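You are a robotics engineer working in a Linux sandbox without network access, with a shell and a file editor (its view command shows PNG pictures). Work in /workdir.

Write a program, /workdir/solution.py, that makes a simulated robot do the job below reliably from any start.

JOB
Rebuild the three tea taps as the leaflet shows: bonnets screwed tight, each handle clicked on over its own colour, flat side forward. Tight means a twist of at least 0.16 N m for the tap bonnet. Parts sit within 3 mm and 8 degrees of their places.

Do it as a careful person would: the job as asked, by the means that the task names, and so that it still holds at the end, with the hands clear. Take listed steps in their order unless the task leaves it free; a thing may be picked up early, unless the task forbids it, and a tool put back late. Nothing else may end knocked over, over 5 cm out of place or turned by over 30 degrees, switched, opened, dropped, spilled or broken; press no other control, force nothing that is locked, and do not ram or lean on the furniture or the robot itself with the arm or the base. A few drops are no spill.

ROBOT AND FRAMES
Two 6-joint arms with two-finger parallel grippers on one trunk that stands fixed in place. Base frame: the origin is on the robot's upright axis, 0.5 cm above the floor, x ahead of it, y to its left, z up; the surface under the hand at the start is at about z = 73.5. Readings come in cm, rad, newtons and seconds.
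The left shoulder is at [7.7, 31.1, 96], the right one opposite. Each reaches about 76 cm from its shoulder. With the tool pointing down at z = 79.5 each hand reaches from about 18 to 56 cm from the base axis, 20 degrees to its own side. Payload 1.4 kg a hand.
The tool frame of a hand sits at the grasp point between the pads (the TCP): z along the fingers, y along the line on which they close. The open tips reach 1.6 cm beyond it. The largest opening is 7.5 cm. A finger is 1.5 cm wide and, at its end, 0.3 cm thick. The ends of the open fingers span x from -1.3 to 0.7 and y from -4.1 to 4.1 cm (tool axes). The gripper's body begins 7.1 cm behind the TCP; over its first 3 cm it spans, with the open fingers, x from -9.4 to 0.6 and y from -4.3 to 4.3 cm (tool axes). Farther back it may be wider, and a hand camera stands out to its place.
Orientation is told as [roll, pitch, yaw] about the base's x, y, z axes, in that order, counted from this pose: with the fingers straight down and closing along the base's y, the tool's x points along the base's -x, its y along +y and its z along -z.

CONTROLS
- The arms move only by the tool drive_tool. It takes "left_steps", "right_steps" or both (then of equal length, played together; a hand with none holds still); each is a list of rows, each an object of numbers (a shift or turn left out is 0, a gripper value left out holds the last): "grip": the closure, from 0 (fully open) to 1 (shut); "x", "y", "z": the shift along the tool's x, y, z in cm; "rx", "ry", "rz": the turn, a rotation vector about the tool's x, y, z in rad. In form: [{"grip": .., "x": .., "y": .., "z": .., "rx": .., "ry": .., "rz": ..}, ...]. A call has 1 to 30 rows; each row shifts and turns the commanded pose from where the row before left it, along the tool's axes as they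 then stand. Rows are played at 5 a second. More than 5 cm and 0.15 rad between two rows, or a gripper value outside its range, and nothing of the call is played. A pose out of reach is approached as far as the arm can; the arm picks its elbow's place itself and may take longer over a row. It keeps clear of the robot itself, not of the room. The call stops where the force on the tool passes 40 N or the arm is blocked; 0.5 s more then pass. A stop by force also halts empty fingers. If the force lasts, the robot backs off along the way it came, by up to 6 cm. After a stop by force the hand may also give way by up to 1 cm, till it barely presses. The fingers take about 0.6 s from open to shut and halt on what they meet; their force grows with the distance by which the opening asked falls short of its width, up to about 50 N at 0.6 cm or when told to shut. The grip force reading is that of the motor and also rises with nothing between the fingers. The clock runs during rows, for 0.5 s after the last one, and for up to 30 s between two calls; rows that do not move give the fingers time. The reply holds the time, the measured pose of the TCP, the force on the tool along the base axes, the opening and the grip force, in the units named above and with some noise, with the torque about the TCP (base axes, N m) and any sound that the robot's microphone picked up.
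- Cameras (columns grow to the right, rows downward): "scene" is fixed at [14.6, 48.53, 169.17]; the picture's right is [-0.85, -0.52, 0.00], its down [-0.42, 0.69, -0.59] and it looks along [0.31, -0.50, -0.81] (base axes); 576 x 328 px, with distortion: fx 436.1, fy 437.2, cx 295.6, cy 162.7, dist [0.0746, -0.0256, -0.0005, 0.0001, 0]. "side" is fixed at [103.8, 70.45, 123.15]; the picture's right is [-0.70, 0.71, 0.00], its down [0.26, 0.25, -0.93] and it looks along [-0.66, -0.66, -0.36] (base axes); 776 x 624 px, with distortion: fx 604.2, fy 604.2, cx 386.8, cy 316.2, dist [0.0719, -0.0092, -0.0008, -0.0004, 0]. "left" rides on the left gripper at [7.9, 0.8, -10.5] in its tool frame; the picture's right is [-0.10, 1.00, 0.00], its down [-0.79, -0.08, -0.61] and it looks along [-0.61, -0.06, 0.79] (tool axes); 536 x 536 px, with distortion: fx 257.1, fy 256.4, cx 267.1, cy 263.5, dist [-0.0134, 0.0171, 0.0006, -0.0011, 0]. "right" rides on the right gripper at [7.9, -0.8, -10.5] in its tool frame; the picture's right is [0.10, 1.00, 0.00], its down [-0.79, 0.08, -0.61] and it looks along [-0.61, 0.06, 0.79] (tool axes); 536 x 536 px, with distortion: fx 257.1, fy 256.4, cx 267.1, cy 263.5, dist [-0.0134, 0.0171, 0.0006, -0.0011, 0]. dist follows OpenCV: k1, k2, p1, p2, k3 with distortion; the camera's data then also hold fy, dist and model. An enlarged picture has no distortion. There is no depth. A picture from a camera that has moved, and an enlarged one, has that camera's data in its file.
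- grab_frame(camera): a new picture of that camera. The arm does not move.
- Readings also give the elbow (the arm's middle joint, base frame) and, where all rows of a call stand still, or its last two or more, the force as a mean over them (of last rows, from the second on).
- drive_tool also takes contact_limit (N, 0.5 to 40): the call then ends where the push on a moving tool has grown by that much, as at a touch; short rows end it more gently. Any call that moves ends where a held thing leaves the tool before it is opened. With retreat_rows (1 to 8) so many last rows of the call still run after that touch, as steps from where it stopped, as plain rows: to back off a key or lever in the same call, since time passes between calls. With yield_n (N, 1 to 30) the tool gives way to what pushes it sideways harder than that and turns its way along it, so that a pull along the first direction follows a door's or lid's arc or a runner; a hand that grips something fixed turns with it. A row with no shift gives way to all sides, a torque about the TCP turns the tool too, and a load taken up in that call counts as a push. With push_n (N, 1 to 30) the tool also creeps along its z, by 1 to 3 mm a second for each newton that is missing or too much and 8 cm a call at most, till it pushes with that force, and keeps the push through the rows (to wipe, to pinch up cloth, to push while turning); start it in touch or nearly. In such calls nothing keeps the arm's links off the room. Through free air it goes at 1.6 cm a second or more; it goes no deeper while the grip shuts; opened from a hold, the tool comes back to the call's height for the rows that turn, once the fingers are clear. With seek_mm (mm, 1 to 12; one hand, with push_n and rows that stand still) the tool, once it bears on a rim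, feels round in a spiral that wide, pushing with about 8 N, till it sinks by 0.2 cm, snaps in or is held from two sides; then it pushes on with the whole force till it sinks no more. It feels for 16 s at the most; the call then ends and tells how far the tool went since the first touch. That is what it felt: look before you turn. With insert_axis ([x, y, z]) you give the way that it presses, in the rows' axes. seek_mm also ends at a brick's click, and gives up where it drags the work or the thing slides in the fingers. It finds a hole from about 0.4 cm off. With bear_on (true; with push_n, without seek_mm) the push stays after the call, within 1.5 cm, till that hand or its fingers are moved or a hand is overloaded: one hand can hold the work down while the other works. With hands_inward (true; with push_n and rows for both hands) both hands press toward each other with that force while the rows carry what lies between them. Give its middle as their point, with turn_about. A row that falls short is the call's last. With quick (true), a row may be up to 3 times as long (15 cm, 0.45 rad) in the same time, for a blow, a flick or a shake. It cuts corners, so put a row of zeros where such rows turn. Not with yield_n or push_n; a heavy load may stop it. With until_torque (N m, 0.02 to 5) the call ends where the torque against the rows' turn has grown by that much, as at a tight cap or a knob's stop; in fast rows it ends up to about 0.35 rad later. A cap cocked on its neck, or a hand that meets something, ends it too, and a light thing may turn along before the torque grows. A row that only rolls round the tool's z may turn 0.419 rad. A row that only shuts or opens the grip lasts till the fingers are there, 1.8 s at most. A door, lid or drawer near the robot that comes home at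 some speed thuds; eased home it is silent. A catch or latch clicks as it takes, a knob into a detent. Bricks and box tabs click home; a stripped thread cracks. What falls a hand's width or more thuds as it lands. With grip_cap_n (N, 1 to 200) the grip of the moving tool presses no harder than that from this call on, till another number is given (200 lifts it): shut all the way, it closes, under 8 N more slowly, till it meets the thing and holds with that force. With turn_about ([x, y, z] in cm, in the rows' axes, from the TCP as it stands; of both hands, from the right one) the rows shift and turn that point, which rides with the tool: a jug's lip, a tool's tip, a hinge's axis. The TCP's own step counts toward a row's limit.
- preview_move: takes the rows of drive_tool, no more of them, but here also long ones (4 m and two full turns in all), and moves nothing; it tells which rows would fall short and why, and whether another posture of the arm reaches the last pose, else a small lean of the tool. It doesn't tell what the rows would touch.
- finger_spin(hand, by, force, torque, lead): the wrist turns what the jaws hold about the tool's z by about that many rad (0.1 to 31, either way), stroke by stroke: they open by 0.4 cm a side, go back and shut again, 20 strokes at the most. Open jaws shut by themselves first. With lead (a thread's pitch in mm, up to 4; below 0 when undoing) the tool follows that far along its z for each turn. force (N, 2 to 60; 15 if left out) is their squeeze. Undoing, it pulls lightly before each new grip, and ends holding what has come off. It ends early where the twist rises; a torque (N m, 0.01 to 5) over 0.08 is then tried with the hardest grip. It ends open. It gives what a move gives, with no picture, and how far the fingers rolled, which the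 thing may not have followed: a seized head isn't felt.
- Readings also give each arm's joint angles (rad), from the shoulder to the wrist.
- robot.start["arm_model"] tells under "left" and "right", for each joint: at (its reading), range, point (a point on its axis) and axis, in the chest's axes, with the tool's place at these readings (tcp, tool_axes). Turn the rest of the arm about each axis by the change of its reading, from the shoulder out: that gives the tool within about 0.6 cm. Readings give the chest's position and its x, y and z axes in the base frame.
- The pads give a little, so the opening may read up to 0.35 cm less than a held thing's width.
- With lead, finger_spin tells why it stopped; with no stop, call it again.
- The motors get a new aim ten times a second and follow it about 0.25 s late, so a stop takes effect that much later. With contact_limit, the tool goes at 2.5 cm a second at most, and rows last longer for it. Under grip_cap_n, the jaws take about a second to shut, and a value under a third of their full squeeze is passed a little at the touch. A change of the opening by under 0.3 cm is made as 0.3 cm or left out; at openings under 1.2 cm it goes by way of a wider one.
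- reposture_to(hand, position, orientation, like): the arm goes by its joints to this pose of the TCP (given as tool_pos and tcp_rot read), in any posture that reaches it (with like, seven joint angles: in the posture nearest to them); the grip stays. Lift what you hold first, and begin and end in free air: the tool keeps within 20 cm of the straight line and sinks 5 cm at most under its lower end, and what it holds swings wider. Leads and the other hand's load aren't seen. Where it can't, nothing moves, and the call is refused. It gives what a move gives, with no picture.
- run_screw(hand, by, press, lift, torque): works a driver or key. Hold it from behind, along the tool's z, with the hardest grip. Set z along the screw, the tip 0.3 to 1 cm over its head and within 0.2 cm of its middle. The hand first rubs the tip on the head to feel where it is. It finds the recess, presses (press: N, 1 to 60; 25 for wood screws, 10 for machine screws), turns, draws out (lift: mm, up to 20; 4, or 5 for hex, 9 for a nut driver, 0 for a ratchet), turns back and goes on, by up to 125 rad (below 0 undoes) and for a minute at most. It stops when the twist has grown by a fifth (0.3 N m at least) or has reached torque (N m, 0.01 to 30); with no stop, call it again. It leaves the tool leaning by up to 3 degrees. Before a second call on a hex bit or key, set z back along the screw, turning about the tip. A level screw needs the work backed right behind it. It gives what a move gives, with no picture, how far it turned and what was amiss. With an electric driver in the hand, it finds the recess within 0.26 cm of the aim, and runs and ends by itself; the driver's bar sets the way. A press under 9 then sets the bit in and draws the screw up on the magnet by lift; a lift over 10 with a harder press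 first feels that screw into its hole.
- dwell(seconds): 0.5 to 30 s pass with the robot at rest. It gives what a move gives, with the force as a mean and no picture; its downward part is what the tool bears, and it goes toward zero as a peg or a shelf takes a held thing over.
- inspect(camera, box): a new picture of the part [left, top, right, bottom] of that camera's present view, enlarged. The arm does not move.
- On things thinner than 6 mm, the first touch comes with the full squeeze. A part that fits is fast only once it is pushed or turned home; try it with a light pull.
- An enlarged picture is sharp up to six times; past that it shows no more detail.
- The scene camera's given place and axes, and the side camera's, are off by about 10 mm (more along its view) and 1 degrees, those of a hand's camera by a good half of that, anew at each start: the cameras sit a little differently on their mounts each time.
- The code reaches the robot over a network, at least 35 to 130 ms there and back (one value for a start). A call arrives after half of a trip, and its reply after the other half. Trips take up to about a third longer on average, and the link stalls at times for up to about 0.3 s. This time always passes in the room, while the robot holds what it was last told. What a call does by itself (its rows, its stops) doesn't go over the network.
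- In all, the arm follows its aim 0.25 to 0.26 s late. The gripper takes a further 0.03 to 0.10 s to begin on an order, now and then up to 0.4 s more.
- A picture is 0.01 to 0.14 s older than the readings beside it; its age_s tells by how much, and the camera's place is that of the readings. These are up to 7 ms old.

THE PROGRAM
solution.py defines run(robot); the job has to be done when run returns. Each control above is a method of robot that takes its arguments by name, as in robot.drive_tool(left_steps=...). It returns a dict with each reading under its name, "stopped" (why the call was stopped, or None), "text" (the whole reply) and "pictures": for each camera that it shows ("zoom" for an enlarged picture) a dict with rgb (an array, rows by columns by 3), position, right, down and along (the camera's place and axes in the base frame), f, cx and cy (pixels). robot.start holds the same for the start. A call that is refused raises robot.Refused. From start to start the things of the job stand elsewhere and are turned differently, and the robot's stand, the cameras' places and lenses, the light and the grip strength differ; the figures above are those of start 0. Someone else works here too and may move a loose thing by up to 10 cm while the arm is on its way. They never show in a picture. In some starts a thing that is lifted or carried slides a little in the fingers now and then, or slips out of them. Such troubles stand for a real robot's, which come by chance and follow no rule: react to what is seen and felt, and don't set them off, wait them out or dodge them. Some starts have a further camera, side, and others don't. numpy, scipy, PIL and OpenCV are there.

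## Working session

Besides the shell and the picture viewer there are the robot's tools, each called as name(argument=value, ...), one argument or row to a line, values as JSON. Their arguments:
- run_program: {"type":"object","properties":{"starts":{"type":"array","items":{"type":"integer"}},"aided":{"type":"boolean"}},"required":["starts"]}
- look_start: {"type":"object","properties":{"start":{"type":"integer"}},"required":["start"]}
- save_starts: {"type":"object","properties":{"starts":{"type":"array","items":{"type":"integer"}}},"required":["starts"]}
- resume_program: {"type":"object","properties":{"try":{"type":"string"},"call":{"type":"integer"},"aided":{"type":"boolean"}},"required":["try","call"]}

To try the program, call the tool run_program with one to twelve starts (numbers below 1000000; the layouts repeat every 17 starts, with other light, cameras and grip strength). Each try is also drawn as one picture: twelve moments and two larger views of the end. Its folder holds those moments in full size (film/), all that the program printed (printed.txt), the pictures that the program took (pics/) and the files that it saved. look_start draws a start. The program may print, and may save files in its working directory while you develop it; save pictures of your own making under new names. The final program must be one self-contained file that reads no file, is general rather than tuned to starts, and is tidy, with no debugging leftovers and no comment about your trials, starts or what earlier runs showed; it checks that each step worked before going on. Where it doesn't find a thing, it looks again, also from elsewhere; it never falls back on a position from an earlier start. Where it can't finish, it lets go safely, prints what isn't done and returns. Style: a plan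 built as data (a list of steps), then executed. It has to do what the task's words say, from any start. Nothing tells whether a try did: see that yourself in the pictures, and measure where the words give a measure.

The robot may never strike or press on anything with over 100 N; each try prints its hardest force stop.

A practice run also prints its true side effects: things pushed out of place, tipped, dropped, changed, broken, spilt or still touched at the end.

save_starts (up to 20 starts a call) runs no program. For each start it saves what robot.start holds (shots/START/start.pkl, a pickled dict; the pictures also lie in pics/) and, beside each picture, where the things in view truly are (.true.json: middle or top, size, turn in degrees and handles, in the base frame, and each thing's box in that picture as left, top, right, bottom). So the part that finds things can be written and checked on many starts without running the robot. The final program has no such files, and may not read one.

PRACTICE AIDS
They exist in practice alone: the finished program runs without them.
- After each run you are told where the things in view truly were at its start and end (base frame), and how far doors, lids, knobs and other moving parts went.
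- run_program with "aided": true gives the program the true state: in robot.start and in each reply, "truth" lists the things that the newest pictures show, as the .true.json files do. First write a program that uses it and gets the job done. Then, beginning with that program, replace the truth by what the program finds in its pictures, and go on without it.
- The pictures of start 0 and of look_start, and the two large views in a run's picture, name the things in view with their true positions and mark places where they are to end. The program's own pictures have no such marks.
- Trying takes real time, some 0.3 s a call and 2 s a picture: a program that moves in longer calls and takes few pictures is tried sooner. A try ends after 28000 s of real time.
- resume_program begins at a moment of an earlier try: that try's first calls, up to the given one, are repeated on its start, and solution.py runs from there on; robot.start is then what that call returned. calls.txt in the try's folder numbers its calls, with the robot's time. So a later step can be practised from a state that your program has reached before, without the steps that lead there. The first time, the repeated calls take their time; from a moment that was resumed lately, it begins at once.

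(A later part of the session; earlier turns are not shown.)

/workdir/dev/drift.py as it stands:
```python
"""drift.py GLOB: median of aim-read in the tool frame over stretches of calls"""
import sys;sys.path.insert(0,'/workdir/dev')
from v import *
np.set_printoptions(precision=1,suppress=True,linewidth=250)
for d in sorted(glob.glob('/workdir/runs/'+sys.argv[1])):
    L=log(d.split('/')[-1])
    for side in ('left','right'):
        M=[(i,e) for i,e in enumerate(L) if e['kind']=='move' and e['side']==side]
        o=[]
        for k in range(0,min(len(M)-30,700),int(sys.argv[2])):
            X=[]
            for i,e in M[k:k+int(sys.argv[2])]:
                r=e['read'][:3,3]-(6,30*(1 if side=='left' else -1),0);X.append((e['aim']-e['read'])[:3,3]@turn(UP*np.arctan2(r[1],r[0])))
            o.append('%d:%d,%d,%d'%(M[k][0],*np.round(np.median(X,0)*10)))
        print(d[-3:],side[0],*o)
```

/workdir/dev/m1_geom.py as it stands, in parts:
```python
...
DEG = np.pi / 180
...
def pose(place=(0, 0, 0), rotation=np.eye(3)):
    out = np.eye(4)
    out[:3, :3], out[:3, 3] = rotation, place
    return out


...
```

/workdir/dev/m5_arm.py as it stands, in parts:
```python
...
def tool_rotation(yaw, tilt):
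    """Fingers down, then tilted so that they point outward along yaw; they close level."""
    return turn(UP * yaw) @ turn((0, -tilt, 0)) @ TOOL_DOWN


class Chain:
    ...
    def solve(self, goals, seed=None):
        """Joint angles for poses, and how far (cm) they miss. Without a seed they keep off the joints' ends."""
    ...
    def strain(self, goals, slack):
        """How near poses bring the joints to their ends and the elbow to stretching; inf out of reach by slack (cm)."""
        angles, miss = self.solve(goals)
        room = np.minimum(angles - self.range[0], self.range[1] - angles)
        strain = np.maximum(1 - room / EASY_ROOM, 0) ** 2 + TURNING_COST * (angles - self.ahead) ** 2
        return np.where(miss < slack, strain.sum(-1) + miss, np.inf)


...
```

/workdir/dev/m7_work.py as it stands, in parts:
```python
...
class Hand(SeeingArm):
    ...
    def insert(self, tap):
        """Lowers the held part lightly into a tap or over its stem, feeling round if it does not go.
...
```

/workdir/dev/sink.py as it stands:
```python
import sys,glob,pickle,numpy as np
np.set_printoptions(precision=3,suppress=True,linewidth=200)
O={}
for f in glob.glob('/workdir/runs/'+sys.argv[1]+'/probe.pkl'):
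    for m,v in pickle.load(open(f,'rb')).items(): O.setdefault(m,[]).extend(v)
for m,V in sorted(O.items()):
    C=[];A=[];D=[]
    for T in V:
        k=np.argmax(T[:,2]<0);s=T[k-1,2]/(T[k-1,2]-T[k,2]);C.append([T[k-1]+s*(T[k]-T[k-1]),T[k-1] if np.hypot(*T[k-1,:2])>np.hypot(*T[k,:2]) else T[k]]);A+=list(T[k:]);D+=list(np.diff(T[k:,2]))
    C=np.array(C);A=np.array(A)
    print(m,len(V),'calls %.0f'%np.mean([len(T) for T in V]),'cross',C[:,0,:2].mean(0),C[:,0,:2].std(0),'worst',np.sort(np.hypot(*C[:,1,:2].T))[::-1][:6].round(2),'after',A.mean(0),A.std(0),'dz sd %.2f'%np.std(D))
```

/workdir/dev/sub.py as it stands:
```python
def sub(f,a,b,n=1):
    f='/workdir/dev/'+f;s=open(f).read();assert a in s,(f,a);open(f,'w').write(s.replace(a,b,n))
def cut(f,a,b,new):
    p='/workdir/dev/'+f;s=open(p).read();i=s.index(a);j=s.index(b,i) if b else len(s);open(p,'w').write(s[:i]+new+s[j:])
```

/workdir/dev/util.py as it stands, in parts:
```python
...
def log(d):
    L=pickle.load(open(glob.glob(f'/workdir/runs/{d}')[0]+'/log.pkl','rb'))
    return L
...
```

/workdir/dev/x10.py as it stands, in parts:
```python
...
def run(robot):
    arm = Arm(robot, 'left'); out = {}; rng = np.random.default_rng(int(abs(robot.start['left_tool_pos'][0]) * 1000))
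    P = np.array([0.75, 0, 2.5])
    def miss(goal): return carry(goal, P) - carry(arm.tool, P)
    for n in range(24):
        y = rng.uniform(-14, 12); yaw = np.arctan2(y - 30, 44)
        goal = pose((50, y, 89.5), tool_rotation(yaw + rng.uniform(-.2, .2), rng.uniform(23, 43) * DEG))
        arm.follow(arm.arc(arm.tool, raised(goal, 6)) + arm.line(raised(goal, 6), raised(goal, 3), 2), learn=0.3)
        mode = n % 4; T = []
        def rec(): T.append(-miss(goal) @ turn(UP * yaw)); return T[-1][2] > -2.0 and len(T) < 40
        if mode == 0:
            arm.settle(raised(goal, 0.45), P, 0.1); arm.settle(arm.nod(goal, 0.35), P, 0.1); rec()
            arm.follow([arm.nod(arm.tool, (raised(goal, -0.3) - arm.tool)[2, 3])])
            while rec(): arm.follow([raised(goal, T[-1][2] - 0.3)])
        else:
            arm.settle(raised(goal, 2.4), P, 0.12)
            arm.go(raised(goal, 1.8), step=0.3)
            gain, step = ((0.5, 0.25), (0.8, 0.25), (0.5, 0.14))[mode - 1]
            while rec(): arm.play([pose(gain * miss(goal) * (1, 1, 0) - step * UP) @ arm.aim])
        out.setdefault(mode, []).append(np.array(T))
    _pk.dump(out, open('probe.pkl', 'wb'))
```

run_program(
  starts=[324,327,329,332],
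  aided=true,
)

```text
start 324: the program ran to its end; ended at 162 s after 159 calls; force stops 0; side effects: none; picture: runs/037_start324/film.png
truly, at the start (base frame, cm): rubber seat plug middle [46.1, 24.6, 76.5], turned -95.0 degrees; white stem middle [52.1, 24.1, 77.1], turned -95.0 degrees; steel spring middle [58.0, 23.5, 76.5], turned -95.0 degrees; rubber seat plug middle [45.6, 19.2, 76.5], turned -95.0 degrees; white stem middle [51.5, 18.6, 77.1], turned -95.0 degrees; steel spring middle [57.5, 18.0, 76.5], turned -95.0 degrees; rubber seat plug middle [45.0, 13.7, 76.5], turned -95.0 degrees; white stem middle [51.0, 13.1, 77.1], turned -95.0 degrees; steel spring middle [57.0, 12.6, 76.5], turned -95.0 degrees; tap bonnet middle [39.4, -31.0, 76.6], turned -115.0 degrees; red tap handle middle [45.7, -40.0, 78.3], turned -115.0 degrees; tap bonnet middle [37.1, -36.0, 76.6], turned -115.0 degrees; yellow tap handle middle [43.3, -45.0, 78.3], turned -115.0 degrees; tap bonnet middle [34.7, -41.0, 76.6], turned -115.0 degrees; green tap handle middle [48.0, -35.0, 78.3], turned -115.0 degrees; kitchen roll middle [66.3, 40.0, 85.8], turned -97.0 degrees
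truly, at the end (base frame, cm): rubber seat plug middle [46.1, 24.6, 76.5], turned -95.0 degrees; white stem middle [52.1, 24.1, 77.1], turned -95.0 degrees; steel spring middle [58.0, 23.5, 76.5], turned -95.0 degrees; rubber seat plug middle [45.6, 19.2, 76.5], turned -95.0 degrees; white stem middle [51.5, 18.6, 77.1], turned -95.0 degrees; steel spring middle [57.5, 18.0, 76.5], turned -95.0 degrees; rubber seat plug middle [45.0, 13.7, 76.5], turned -95.0 degrees; white stem middle [51.0, 13.1, 77.1], turned -95.0 degrees; steel spring middle [57.0, 12.6, 76.5], turned -95.0 degrees; tap bonnet middle [39.4, -31.0, 76.6], turned -115.0 degrees; red tap handle middle [45.7, -40.0, 78.3], turned -115.0 degrees; tap bonnet middle [37.1, -36.0, 76.6], turned -115.0 degrees; yellow tap handle middle [43.3, -45.0, 78.3], turned -115.0 degrees; tap bonnet middle [34.7, -41.0, 76.6], turned -115.0 degrees; green tap handle middle [48.0, -35.0, 78.3], turned -115.0 degrees; blue peg board middle [41.6, -38.1, 75.2], turned -115.0 degrees
olution.py", line 1867, in run
    try: _run(robot)
         ~~~~^^^^^^^
  File "solution.py", line 1840, in run
    arm.follow(arm.arc(arm.tool, raised(goal, 6)) + arm.line(raised(goal, 6), raised(goal, 3), 2), learn=0.3)
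    ~~~~~~~~~~^^^^^^^^^^^^^^^^^^^^^^^^^^^^^^^^^^^^^^^^^^^^^^^^^^^^^^^^^^^^^^^^^^^^^^^^^^^^^^^^^^^^^^^^^^^^^^^
  File "solution.py", line 857, in follow
    self.play(aims, **options)
    ~~~~~~~~~^^^^^^^^^^^^^^^^^
  File "solution.py", line 831, in play
    raise Trouble(f"the {self.side} arm does not reach that far")
<run_path>.Trouble: the left arm does not reach that far

start 327: the program ran to its end; ended at 38 s after 29 calls; force stops 0; side effects: none; picture: runs/037_start327/film.png
truly, at the start (base frame, cm): rubber seat plug middle [44.4, 37.3, 75.4], turned -79.0 degrees; white stem middle [50.3, 38.4, 76.0], turned -79.0 degrees; steel spring middle [56.2, 39.6, 75.4], turned -79.0 degrees; rubber seat plug middle [45.5, 31.9, 75.4], turned -79.0 degrees; white stem middle [51.3, 33.0, 76.0], turned -79.0 degrees; steel spring middle [57.2, 34.2, 75.4], turned -79.0 degrees; rubber seat plug middle [46.5, 26.5, 75.4], turned -79.0 degrees; white stem middle [52.4, 27.6, 76.0], turned -79.0 degrees; steel spring middle [58.3, 28.8, 75.4], turned -79.0 degrees; tap bonnet middle [43.3, -18.2, 75.5], turned -71.0 degrees; red tap handle middle [54.0, -20.3, 77.2], turned -71.0 degrees; tap bonnet middle [45.1, -23.4, 75.5], turned -71.0 degrees; yellow tap handle middle [55.9, -25.5, 77.2], turned -71.0 degrees; tap bonnet middle [46.9, -28.6, 75.5], turned -71.0 degrees; green tap handle middle [52.2, -15.1, 77.2], turned -71.0 degrees; kitchen roll middle [54.7, 55.2, 84.7], turned -83.0 degrees
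truly, at the end (base frame, cm): rubber seat plug middle [44.4, 37.3, 75.4], turned -79.0 degrees; white stem middle [50.3, 38.4, 76.0], turned -79.0 degrees; steel spring middle [56.2, 39.6, 75.4], turned -79.0 degrees; rubber seat plug middle [45.5, 31.9, 75.4], turned -79.0 degrees; white stem middle [51.3, 33.0, 76.0], turned -79.0 degrees; steel spring middle [57.2, 34.2, 75.4], turned -79.0 degrees; rubber seat plug middle [46.5, 26.5, 75.4], turned -79.0 degrees; white stem middle [52.4, 27.6, 76.0], turned -79.0 degrees; steel spring middle [58.3, 28.8, 75.4], turned -79.0 degrees; tap bonnet middle [43.3, -18.2, 75.5], turned -71.0 degrees; red tap handle middle [54.0, -20.3, 77.2], turned -71.0 degrees; tap bonnet middle [45.1, -23.4, 75.5], turned -71.0 degrees; yellow tap handle middle [55.9, -25.5, 77.2], turned -71.0 degrees; tap bonnet middle [46.9, -28.6, 75.5], turned -71.0 degrees; green tap handle middle [52.2, -15.1, 77.2], turned -71.0 degrees; blue peg board middle [49.8, -21.7, 74.1], turned -71.0 degrees
67, in run
    try: _run(robot)
         ~~~~^^^^^^^
  File "solution.py", line 1849, in run
    arm.go(raised(goal, 1.8), step=0.3)
    ~~~~~~^^^^^^^^^^^^^^^^^^^^^^^^^^^^^
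  File "solution.py", line 893, in go
    self.follow(self.line(self.tool, goal, step), **options)
    ~~~~~~~~~~~^^^^^^^^^^^^^^^^^^^^^^^^^^^^^^^^^^^^^^^^^^^^^
  File "solution.py", line 857, in follow
    self.play(aims, **options)
    ~~~~~~~~~^^^^^^^^^^^^^^^^^
  File "solution.py", line 831, in play
    raise Trouble(f"the {self.side} arm does not reach that far")
<run_path>.Trouble: the left arm does not reach that far

start 329: the program ran to its end; ended at 652 s after 552 calls; force stops 1, the hardest at 40 N; side effects: none; picture: runs/037_start329/film.png
truly, at the start (base frame, cm): rubber seat plug middle [38.6, 32.7, 75.9], turned -70.0 degrees; white stem middle [44.3, 34.7, 76.6], turned -70.0 degrees; steel spring middle [49.9, 36.7, 75.9], turned -70.0 degrees; rubber seat plug middle [40.4, 27.5, 75.9], turned -70.0 degrees; white stem middle [46.1, 29.5, 76.6], turned -70.0 degrees; steel spring middle [51.7, 31.5, 75.9], turned -70.0 degrees; rubber seat plug middle [42.3, 22.3, 75.9], turned -70.0 degrees; white stem middle [47.9, 24.3, 76.6], turned -70.0 degrees; steel spring middle [53.6, 26.3, 75.9], turned -70.0 degrees; tap bonnet middle [44.8, -21.1, 76.0], turned -93.0 degrees; red tap handle middle [54.0, -27.0, 77.7], turned -93.0 degrees; tap bonnet middle [44.5, -26.6, 76.0], turned -93.0 degrees; yellow tap handle middle [53.8, -32.5, 77.7], turned -93.0 degrees; tap bonnet middle [44.3, -32.1, 76.0], turned -93.0 degrees; green tap handle middle [54.3, -21.5, 77.7], turned -93.0 degrees; blue drain board middle [46.1, 29.5, 74.3], turned -70.0 degrees
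truly, at the end (base frame, cm): rubber seat plug middle [38.6, 32.7, 75.9], turned -70.0 degrees; white stem middle [44.3, 34.7, 76.6], turned -70.0 degrees; steel spring middle [49.9, 36.7, 75.9], turned -70.0 degrees; rubber seat plug middle [40.4, 27.5, 75.9], turned -70.0 degrees; white stem middle [46.1, 29.5, 76.6], turned -70.0 degrees; steel spring middle [51.7, 31.5, 75.9], turned -70.0 degrees; rubber seat plug middle [42.3, 22.3, 75.9], turned -70.0 degrees; white stem middle [47.9, 24.3, 76.6], turned -70.0 degrees; steel spring middle [53.6, 26.3, 75.9], turned -70.0 degrees; tap bonnet middle [44.8, -21.1, 76.0], turned -93.0 degrees; red tap handle middle [54.0, -27.0, 77.7], turned -93.0 degrees; tap bonnet middle [44.5, -26.6, 76.0], turned -93.0 degrees; yellow tap handle middle [53.8, -32.5, 77.7], turned -93.0 degrees; tap bonnet middle [44.3, -32.1, 76.0], turned -93.0 degrees; green tap handle middle [54.3, -21.5, 77.7], turned -93.0 degrees; blue peg board middle [49.5, -26.8, 74.6], turned -93.0 degrees

start 332: the program ran to its end; ended at 361 s after 285 calls; force stops 0; side effects: none; picture: runs/037_start332/film.png
truly, at the start (base frame, cm): rubber seat plug middle [39.2, 31.4, 75.5], turned -89.0 degrees; white stem middle [45.2, 31.6, 76.1], turned -89.0 degrees; steel spring middle [51.2, 31.7, 75.5], turned -89.0 degrees; rubber seat plug middle [39.3, 25.9, 75.5], turned -89.0 degrees; white stem middle [45.3, 26.1, 76.1], turned -89.0 degrees; steel spring middle [51.3, 26.2, 75.5], turned -89.0 degrees; rubber seat plug middle [39.5, 20.4, 75.5], turned -89.0 degrees; white stem middle [45.5, 20.6, 76.1], turned -89.0 degrees; steel spring middle [51.4, 20.7, 75.5], turned -89.0 degrees; tap bonnet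 middle [53.0, -23.0, 75.6], turned -96.0 degrees; red tap handle middle [61.8, -29.5, 77.3], turned -96.0 degrees; tap bonnet middle [52.4, -28.5, 75.6], turned -96.0 degrees; yellow tap handle middle [61.3, -35.0, 77.3], turned -96.0 degrees; tap bonnet middle [51.8, -34.0, 75.6], turned -96.0 degrees; green tap handle middle [62.4, -24.0, 77.3], turned -96.0 degrees; kitchen roll middle [57.8, 49.1, 84.8], turned -88.0 degrees
truly, at the end (base frame, cm): rubber seat plug middle [39.2, 31.4, 75.5], turned -89.0 degrees; white stem middle [45.2, 31.6, 76.1], turned -89.0 degrees; steel spring middle [51.2, 31.7, 75.5], turned -89.0 degrees; rubber seat plug middle [39.3, 25.9, 75.5], turned -89.0 degrees; white stem middle [45.3, 26.1, 76.1], turned -89.0 degrees; steel spring middle [51.3, 26.2, 75.5], turned -89.0 degrees; rubber seat plug middle [39.5, 20.4, 75.5], turned -89.0 degrees; white stem middle [45.5, 20.6, 76.1], turned -89.0 degrees; steel spring middle [51.4, 20.7, 75.5], turned -89.0 degrees; tap bonnet middle [53.0, -23.0, 75.6], turned -96.0 degrees; red tap handle middle [61.8, -29.5, 77.3], turned -96.0 degrees; tap bonnet middle [52.4, -28.5, 75.6], turned -96.0 degrees; yellow tap handle middle [61.3, -35.0, 77.3], turned -96.0 degrees; tap bonnet middle [51.8, -34.0, 75.6], turned -96.0 degrees; green tap handle middle [62.4, -24.0, 77.3], turned -96.0 degrees; blue peg board middle [57.4, -29.0, 74.2], turned -96.0 degrees
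olution.py", line 1867, in run
    try: _run(robot)
         ~~~~^^^^^^^
  File "solution.py", line 1840, in run
    arm.follow(arm.arc(arm.tool, raised(goal, 6)) + arm.line(raised(goal, 6), raised(goal, 3), 2), learn=0.3)
    ~~~~~~~~~~^^^^^^^^^^^^^^^^^^^^^^^^^^^^^^^^^^^^^^^^^^^^^^^^^^^^^^^^^^^^^^^^^^^^^^^^^^^^^^^^^^^^^^^^^^^^^^^
  File "solution.py", line 857, in follow
    self.play(aims, **options)
    ~~~~~~~~~^^^^^^^^^^^^^^^^^
  File "solution.py", line 831, in play
    raise Trouble(f"the {self.side} arm does not reach that far")
<run_path>.Trouble: the left arm does not reach that far
```

```bash
cd /workdir; python3 dev/build.py dev; python3 dev/sink.py '037*'; python3 dev/drift.py '037*' 100
```

```text
0 6 calls 20 cross [0.022 0.015] [0.038 0.028] worst [0.13 0.12 0.09 0.06 0.05 0.03] after [ 0.097 -0.009 -0.887] [0.077 0.021 0.577] dz sd 0.16
1 6 calls 12 cross [nan nan] [nan nan] worst [4.37 4.14 0.15 0.12 0.11 0.04] after [-0.188 -0.044 -1.243] [0.902 0.049 0.923] dz sd 0.14
2 6 calls 14 cross [nan nan] [nan nan] worst [7.63 0.11 0.08 0.08 0.05 0.04] after [-0.171  0.016 -1.327] [1.115 0.038 1.008] dz sd 0.18
3 6 calls 22 cross [nan nan] [nan nan] worst [7.56 7.47 0.59 0.19 0.06 0.06] after [-0.208 -0.041 -1.151] [1.212 0.063 1.121] dz sd 0.21
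324 l 0:0,0,-5 100:-1,2,-8
324 r
327 l
327 r
329 l 0:0,1,-6 100:0,1,-8 200:-1,0,-5 300:1,0,-1 400:1,0,4 500:2,-1,3
329 r
332 l 0:-1,-1,-7 100:0,3,0 200:-1,0,-7
332 r/workdir/dev/sink.py:9: RuntimeWarning: divide by zero encountered in scalar divide
  k=np.argmax(T[:,2]<0);s=T[k-1,2]/(T[k-1,2]-T[k,2]);C.append([T[k-1]+s*(T[k]-T[k-1]),T[k-1] if np.hypot(*T[k-1,:2])>np.hypot(*T[k,:2]) else T[k]]);A+=list(T[k:]);D+=list(np.diff(T[k:,2]))
/workdir/dev/sink.py:9: RuntimeWarning: invalid value encountered in multiply
  k=np.argmax(T[:,2]<0);s=T[k-1,2]/(T[k-1,2]-T[k,2]);C.append([T[k-1]+s*(T[k]-T[k-1]),T[k-1] if np.hypot(*T[k-1,:2])>np.hypot(*T[k,:2]) else T[k]]);A+=list(T[k:]);D+=list(np.diff(T[k:,2]))
```

```bash
cd /workdir && cat > /tmp/p.py <<'EOF'
import sys;sys.path.insert(0,'/workdir/dev')
from v import *
np.set_printoptions(precision=2,suppress=True,linewidth=220)
for s in (324,327,332):
    L=log('037_start%d'%s)
    for e in L[-3:]: print(s,e['q'],e['read'][:3,3],e['aim'][:3,3],e['sag']*1e3,[v[:150] for k,v in e['r'].items() if 'reach' in k])
EOF
python3 /tmp/p.py; python3 - <<'EOF'
import sys;sys.path.insert(0,'/workdir/dev')
from sub import *
sub('x10.py','''        y = rng.uniform(-14, 12); yaw = np.arctan2(y - 30, 44)
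        goal = pose((50, y, 89.5), tool_rotation(yaw + rng.uniform(-.2, .2), rng.uniform(23, 43) * DEG))
''','''        for _ in range(99):
            y = rng.uniform(-14, 12); yaw = np.arctan2(y - 30, 44)
            goal = pose((49.5, y, 90.5), tool_rotation(yaw + rng.uniform(-.2, .2), rng.uniform(23, 48) * DEG))
            if arm.chain.strain(goal, 0.05) < 0.3 and arm.chain.solve(goal)[0][2] > 0.9: break
''')
EOF
python3 dev/build.py x10.py
```

```text
324 [ 0.75  1.32  0.31  1.27  1.56 -0.02] [45.36 -6.94 82.94] [45.28 -7.18 83.  ] [-0.4   9.89 -6.26  5.16 -0.88  0.42] []
324 [0.8  1.18 0.38 1.05 1.69 0.16] [ 48.35 -11.65  89.64] [ 49.04 -12.81  93.59] [-0.4   9.89 -6.26  5.16 -0.88  0.42] ['row 7 (row 7: the arm would meet the other arm; short by 3.5 cm and 0.087 rad)']
324 [0.8  1.19 0.35 1.07 1.69 0.16] [ 48.3  -11.58  89.74] [ 49.04 -12.81  93.59] [-0.4   9.89 -6.26  5.16 -0.88  0.42] []
327 [ 0.69  1.27  0.04  1.3   1.56 -0.02] [50.34 -6.92 93.13] [50.19 -6.8  93.15] [  2.49 -20.    20.   -20.    -0.65   0.89] []
327 [ 0.69  1.26  0.05  1.29  1.56 -0.03] [50.5  -7.04 93.52] [50.19 -6.79 92.55] [  2.35 -20.    20.   -20.    -0.62   0.49] ['row 6 (row 6: joint 3 at its end (1 is at the shoulder); short by 0.5 cm and 0.0 rad)']
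327 [ 0.69  1.22  0.16  1.24  1.56 -0.03] [50.54 -7.05 92.55] [50.19 -6.79 92.55] [  2.35 -20.    20.   -20.    -0.62   0.49] []
332 [ 0.77  1.42  0.14  1.31  1.54 -0.06] [45.01 -8.48 81.66] [45.29 -8.79 82.51] [ -1.85  17.79 -16.    16.     0.34  -1.26] []
332 [ 0.73  1.43  0.06  1.35  1.55 -0.04] [46.82 -6.77 83.13] [50.12  9.72 91.23] [ -1.85  17.79 -16.    16.     0.34  -1.26] ['row 4 (row 4: joint 3 at its end (1 is at the shoulder); short by 1.2 cm and 0.035 rad)']
332 [ 0.73  1.4   0.11  1.33  1.55 -0.04] [46.84 -6.78 83.44] [50.12  9.72 91.23] [ -1.85  17.79 -16.    16.     0.34  -1.26] []
```

run_program(
  starts=[324,327,332],
  aided=true,
)

```text
start 324: the program ran to its end; ended at 39 s after 41 calls; force stops 0; side effects: none; picture: runs/038_start324/film.png
truly, at the start (base frame, cm): rubber seat plug middle [46.1, 24.6, 76.5], turned -95.0 degrees; white stem middle [52.1, 24.1, 77.1], turned -95.0 degrees; steel spring middle [58.0, 23.5, 76.5], turned -95.0 degrees; rubber seat plug middle [45.6, 19.2, 76.5], turned -95.0 degrees; white stem middle [51.5, 18.6, 77.1], turned -95.0 degrees; steel spring middle [57.5, 18.0, 76.5], turned -95.0 degrees; rubber seat plug middle [45.0, 13.7, 76.5], turned -95.0 degrees; white stem middle [51.0, 13.1, 77.1], turned -95.0 degrees; steel spring middle [57.0, 12.6, 76.5], turned -95.0 degrees; tap bonnet middle [39.4, -31.0, 76.6], turned -115.0 degrees; red tap handle middle [45.7, -40.0, 78.3], turned -115.0 degrees; tap bonnet middle [37.1, -36.0, 76.6], turned -115.0 degrees; yellow tap handle middle [43.3, -45.0, 78.3], turned -115.0 degrees; tap bonnet middle [34.7, -41.0, 76.6], turned -115.0 degrees; green tap handle middle [48.0, -35.0, 78.3], turned -115.0 degrees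; kitchen roll middle [66.3, 40.0, 85.8], turned -97.0 degrees
truly, at the end (base frame, cm): rubber seat plug middle [46.1, 24.6, 76.5], turned -95.0 degrees; white stem middle [52.1, 24.1, 77.1], turned -95.0 degrees; steel spring middle [58.0, 23.5, 76.5], turned -95.0 degrees; rubber seat plug middle [45.6, 19.2, 76.5], turned -95.0 degrees; white stem middle [51.5, 18.6, 77.1], turned -95.0 degrees; steel spring middle [57.5, 18.0, 76.5], turned -95.0 degrees; rubber seat plug middle [45.0, 13.7, 76.5], turned -95.0 degrees; white stem middle [51.0, 13.1, 77.1], turned -95.0 degrees; steel spring middle [57.0, 12.6, 76.5], turned -95.0 degrees; tap bonnet middle [39.4, -31.0, 76.6], turned -115.0 degrees; red tap handle middle [45.7, -40.0, 78.3], turned -115.0 degrees; tap bonnet middle [37.1, -36.0, 76.6], turned -115.0 degrees; yellow tap handle middle [43.3, -45.0, 78.3], turned -115.0 degrees; tap bonnet middle [34.7, -41.0, 76.6], turned -115.0 degrees; green tap handle middle [48.0, -35.0, 78.3], turned -115.0 degrees; tea tap leaflet middle [80.5, -19.9, 87.5], turned -108.0 degrees
olution.py", line 1869, in run
    try: _run(robot)
         ~~~~^^^^^^^
  File "solution.py", line 1842, in run
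    arm.follow(arm.arc(arm.tool, raised(goal, 6)) + arm.line(raised(goal, 6), raised(goal, 3), 2), learn=0.3)
    ~~~~~~~~~~^^^^^^^^^^^^^^^^^^^^^^^^^^^^^^^^^^^^^^^^^^^^^^^^^^^^^^^^^^^^^^^^^^^^^^^^^^^^^^^^^^^^^^^^^^^^^^^
  File "solution.py", line 857, in follow
    self.play(aims, **options)
    ~~~~~~~~~^^^^^^^^^^^^^^^^^
  File "solution.py", line 831, in play
    raise Trouble(f"the {self.side} arm does not reach that far")
<run_path>.Trouble: the left arm does not reach that far

start 327: the program ran to its end; ended at 507 s after 565 calls; force stops 0; side effects: none; picture: runs/038_start327/film.png
truly, at the start (base frame, cm): rubber seat plug middle [44.4, 37.3, 75.4], turned -79.0 degrees; white stem middle [50.3, 38.4, 76.0], turned -79.0 degrees; steel spring middle [56.2, 39.6, 75.4], turned -79.0 degrees; rubber seat plug middle [45.5, 31.9, 75.4], turned -79.0 degrees; white stem middle [51.3, 33.0, 76.0], turned -79.0 degrees; steel spring middle [57.2, 34.2, 75.4], turned -79.0 degrees; rubber seat plug middle [46.5, 26.5, 75.4], turned -79.0 degrees; white stem middle [52.4, 27.6, 76.0], turned -79.0 degrees; steel spring middle [58.3, 28.8, 75.4], turned -79.0 degrees; tap bonnet middle [43.3, -18.2, 75.5], turned -71.0 degrees; red tap handle middle [54.0, -20.3, 77.2], turned -71.0 degrees; tap bonnet middle [45.1, -23.4, 75.5], turned -71.0 degrees; yellow tap handle middle [55.9, -25.5, 77.2], turned -71.0 degrees; tap bonnet middle [46.9, -28.6, 75.5], turned -71.0 degrees; green tap handle middle [52.2, -15.1, 77.2], turned -71.0 degrees; kitchen roll middle [54.7, 55.2, 84.7], turned -83.0 degrees
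truly, at the end (base frame, cm): rubber seat plug middle [44.4, 37.3, 75.4], turned -79.0 degrees; white stem middle [50.3, 38.4, 76.0], turned -79.0 degrees; steel spring middle [56.2, 39.6, 75.4], turned -79.0 degrees; rubber seat plug middle [45.5, 31.9, 75.4], turned -79.0 degrees; white stem middle [51.3, 33.0, 76.0], turned -79.0 degrees; steel spring middle [57.2, 34.2, 75.4], turned -79.0 degrees; rubber seat plug middle [46.5, 26.5, 75.4], turned -79.0 degrees; white stem middle [52.4, 27.6, 76.0], turned -79.0 degrees; steel spring middle [58.3, 28.8, 75.4], turned -79.0 degrees; tap bonnet middle [43.3, -18.2, 75.5], turned -71.0 degrees; red tap handle middle [54.0, -20.3, 77.2], turned -71.0 degrees; tap bonnet middle [45.1, -23.4, 75.5], turned -71.0 degrees; yellow tap handle middle [55.9, -25.5, 77.2], turned -71.0 degrees; tap bonnet middle [46.9, -28.6, 75.5], turned -71.0 degrees; green tap handle middle [52.2, -15.1, 77.2], turned -71.0 degrees; tea tap leaflet middle [72.7, -4.6, 86.4], turned -88.0 degrees

start 332: the program ran to its end; ended at 562 s after 632 calls; force stops 0; side effects: none; picture: runs/038_start332/film.png
truly, at the start (base frame, cm): rubber seat plug middle [39.2, 31.4, 75.5], turned -89.0 degrees; white stem middle [45.2, 31.6, 76.1], turned -89.0 degrees; steel spring middle [51.2, 31.7, 75.5], turned -89.0 degrees; rubber seat plug middle [39.3, 25.9, 75.5], turned -89.0 degrees; white stem middle [45.3, 26.1, 76.1], turned -89.0 degrees; steel spring middle [51.3, 26.2, 75.5], turned -89.0 degrees; rubber seat plug middle [39.5, 20.4, 75.5], turned -89.0 degrees; white stem middle [45.5, 20.6, 76.1], turned -89.0 degrees; steel spring middle [51.4, 20.7, 75.5], turned -89.0 degrees; tap bonnet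 middle [53.0, -23.0, 75.6], turned -96.0 degrees; red tap handle middle [61.8, -29.5, 77.3], turned -96.0 degrees; tap bonnet middle [52.4, -28.5, 75.6], turned -96.0 degrees; yellow tap handle middle [61.3, -35.0, 77.3], turned -96.0 degrees; tap bonnet middle [51.8, -34.0, 75.6], turned -96.0 degrees; green tap handle middle [62.4, -24.0, 77.3], turned -96.0 degrees; kitchen roll middle [57.8, 49.1, 84.8], turned -88.0 degrees
truly, at the end (base frame, cm): rubber seat plug middle [39.2, 31.4, 75.5], turned -89.0 degrees; white stem middle [45.2, 31.6, 76.1], turned -89.0 degrees; steel spring middle [51.2, 31.7, 75.5], turned -89.0 degrees; rubber seat plug middle [39.3, 25.9, 75.5], turned -89.0 degrees; white stem middle [45.3, 26.1, 76.1], turned -89.0 degrees; steel spring middle [51.3, 26.2, 75.5], turned -89.0 degrees; rubber seat plug middle [39.5, 20.4, 75.5], turned -89.0 degrees; white stem middle [45.5, 20.6, 76.1], turned -89.0 degrees; steel spring middle [51.4, 20.7, 75.5], turned -89.0 degrees; tap bonnet middle [53.0, -23.0, 75.6], turned -96.0 degrees; red tap handle middle [61.8, -29.5, 77.3], turned -96.0 degrees; tap bonnet middle [52.4, -28.5, 75.6], turned -96.0 degrees; yellow tap handle middle [61.3, -35.0, 77.3], turned -96.0 degrees; tap bonnet middle [51.8, -34.0, 75.6], turned -96.0 degrees; green tap handle middle [62.4, -24.0, 77.3], turned -96.0 degrees; tea tap leaflet middle [73.0, 11.9, 86.5], turned -92.0 degrees
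```

```bash
cd /workdir; python3 dev/build.py dev; python3 dev/sink.py '038*'; python3 dev/drift.py '038*' 100
```

```text
0 12 calls 18 cross [-0.004 -0.004] [0.046 0.044] worst [0.2  0.18 0.13 0.1  0.09 0.09] after [ 0.049 -0.016 -1.079] [0.064 0.037 0.567] dz sd 0.14
1 12 calls 18 cross [0.    0.007] [0.054 0.044] worst [0.13 0.13 0.12 0.1  0.09 0.09] after [ 0.013  0.007 -1.086] [0.052 0.05  0.64 ] dz sd 0.11
2 12 calls 18 cross [0.019 0.026] [0.03 0.03] worst [0.14 0.11 0.11 0.1  0.09 0.06] after [ 0.003  0.016 -1.132] [0.054 0.03  0.64 ] dz sd 0.12
3 12 calls 30 cross [ 0.017 -0.011] [0.07  0.032] worst [0.15 0.15 0.13 0.11 0.1  0.1 ] after [ 0.005 -0.009 -1.06 ] [0.054 0.037 0.629] dz sd 0.10
324 l 0:0,-2,-8
324 r
327 l 0:0,-2,-4 100:-1,0,-8 200:-1,0,-8 300:-1,0,-7 400:0,-1,1 500:-1,0,-7
327 r
332 l 0:-1,1,-7 100:-1,2,-7 200:-1,-3,-4 300:-1,-1,-7 400:-1,0,-7 500:-1,0,-7 600:-1,-3,-8
332 r
```

```bash
cd /workdir && sed -i 's/(324,327,332)/(324,)/; s/037_/038_/' /tmp/p.py; python3 /tmp/p.py; awk '/^STEP/{on=($4>=520&&$4<=640)} on' runs/032_start324/out.txt | grep "ease\|SWAY\|TROUBLE\|STEP\|LOWERED" | cut -c1-90 | awk '/ease/{printf "%s",$0;next}{print ""; print}' | sed 's/  */ /g' | tail -16 | cut -c1-700
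```

```text
324 [ 0.63  0.69  1.39  0.37  1.43 -0.17] [49.47 -3.75 88.25] [49.29 -3.83 87.38] [ 0.72 -1.21 -1.32  0.87  0.53  1.33] []
324 [ 0.75  0.87  0.8   0.75  1.57 -0.  ] [ 49.63 -10.78  95.95] [ 49.33 -11.47  94.27] [ 0.72 -1.21 -1.32  0.87  0.53  1.33] ['row 10 (row 10: the arm would meet the other arm; short by 0.5 cm and 0.0 rad)']
324 [ 0.75  0.86  0.79  0.75  1.57 -0.  ] [ 49.66 -10.8   96.15] [ 49.33 -11.47  94.27] [ 0.72 -1.21 -1.32  0.87  0.53  1.33] []

STEP 12 call 546 fit spring red attempt 0

 LOWERED 0 0 10.19
 ease [-0.17 0.07 -0.07] 0.57 ease [ 0.57 -0.25 0.93] 2.10 ease [ 0.49 -0.21 0.87] 1.62 ease [ 0.51 -0.3 0.87] 1.76 ease [ 0.46 -0.28 0.85] 1.37 ease [ 0.45 -0.28 0.8 ] 1.36 ease [ 0.46 -0.27 0.8 ] 1.36 ease [ 0.45 -0.25 0.77] 1.25 ease [ 0.46 -0.27 0.81] 1.36 ease [ 0.44 -0.26 0.77] 1.37 ease [ 0.45 -0.28 0.78] 1.35 ease [ 0.47 -0.29 0.74] 1.76 ease [ 0.49 -0.29 0.78] 1.65 ease [ 0.52 -0.29 0.77] 1.64 ease [ 0.46 -0.24 0.78] 1.47 ease [ 0.45 -0.23 0.74] 1.47 ease [ 0.47 -0.24 0.75] 1.53 ease [ 0.42 -0.24 0.77] 1.58 ease [ 0.45 -0.23 0.73] 1.23 ease [ 0.45 -0.23 0.77] 1.36 ease [ 0.46 -0.24 0.78] 1.23 ease [ 0.44 -0.24 0.78] 1.47 ease [ 0.4 -0.21 0.73] 1.46 ease [ 0.32 -0.19 0.72] 1.05
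TROUBLE 633 the spring does not settle on its stem

STEP 12 call 634 fit spring red attempt 1

 LOWERED 0 0 10.09
 ease [0. 0.03 0.13] 0.10 ease [-0.03 0.05 -0.11] 0.06 ease [ 0.07 -0.03 0.13] 0.09 ease [ 0.03 -0.01 -0.04] 0.19
 SWAY 692 [-0.01 0. -0.02] 0.00 TRUE [52.0, 0.9, 84.9] tilt 0 yaw -57.0 d [ 0.2 -0
```

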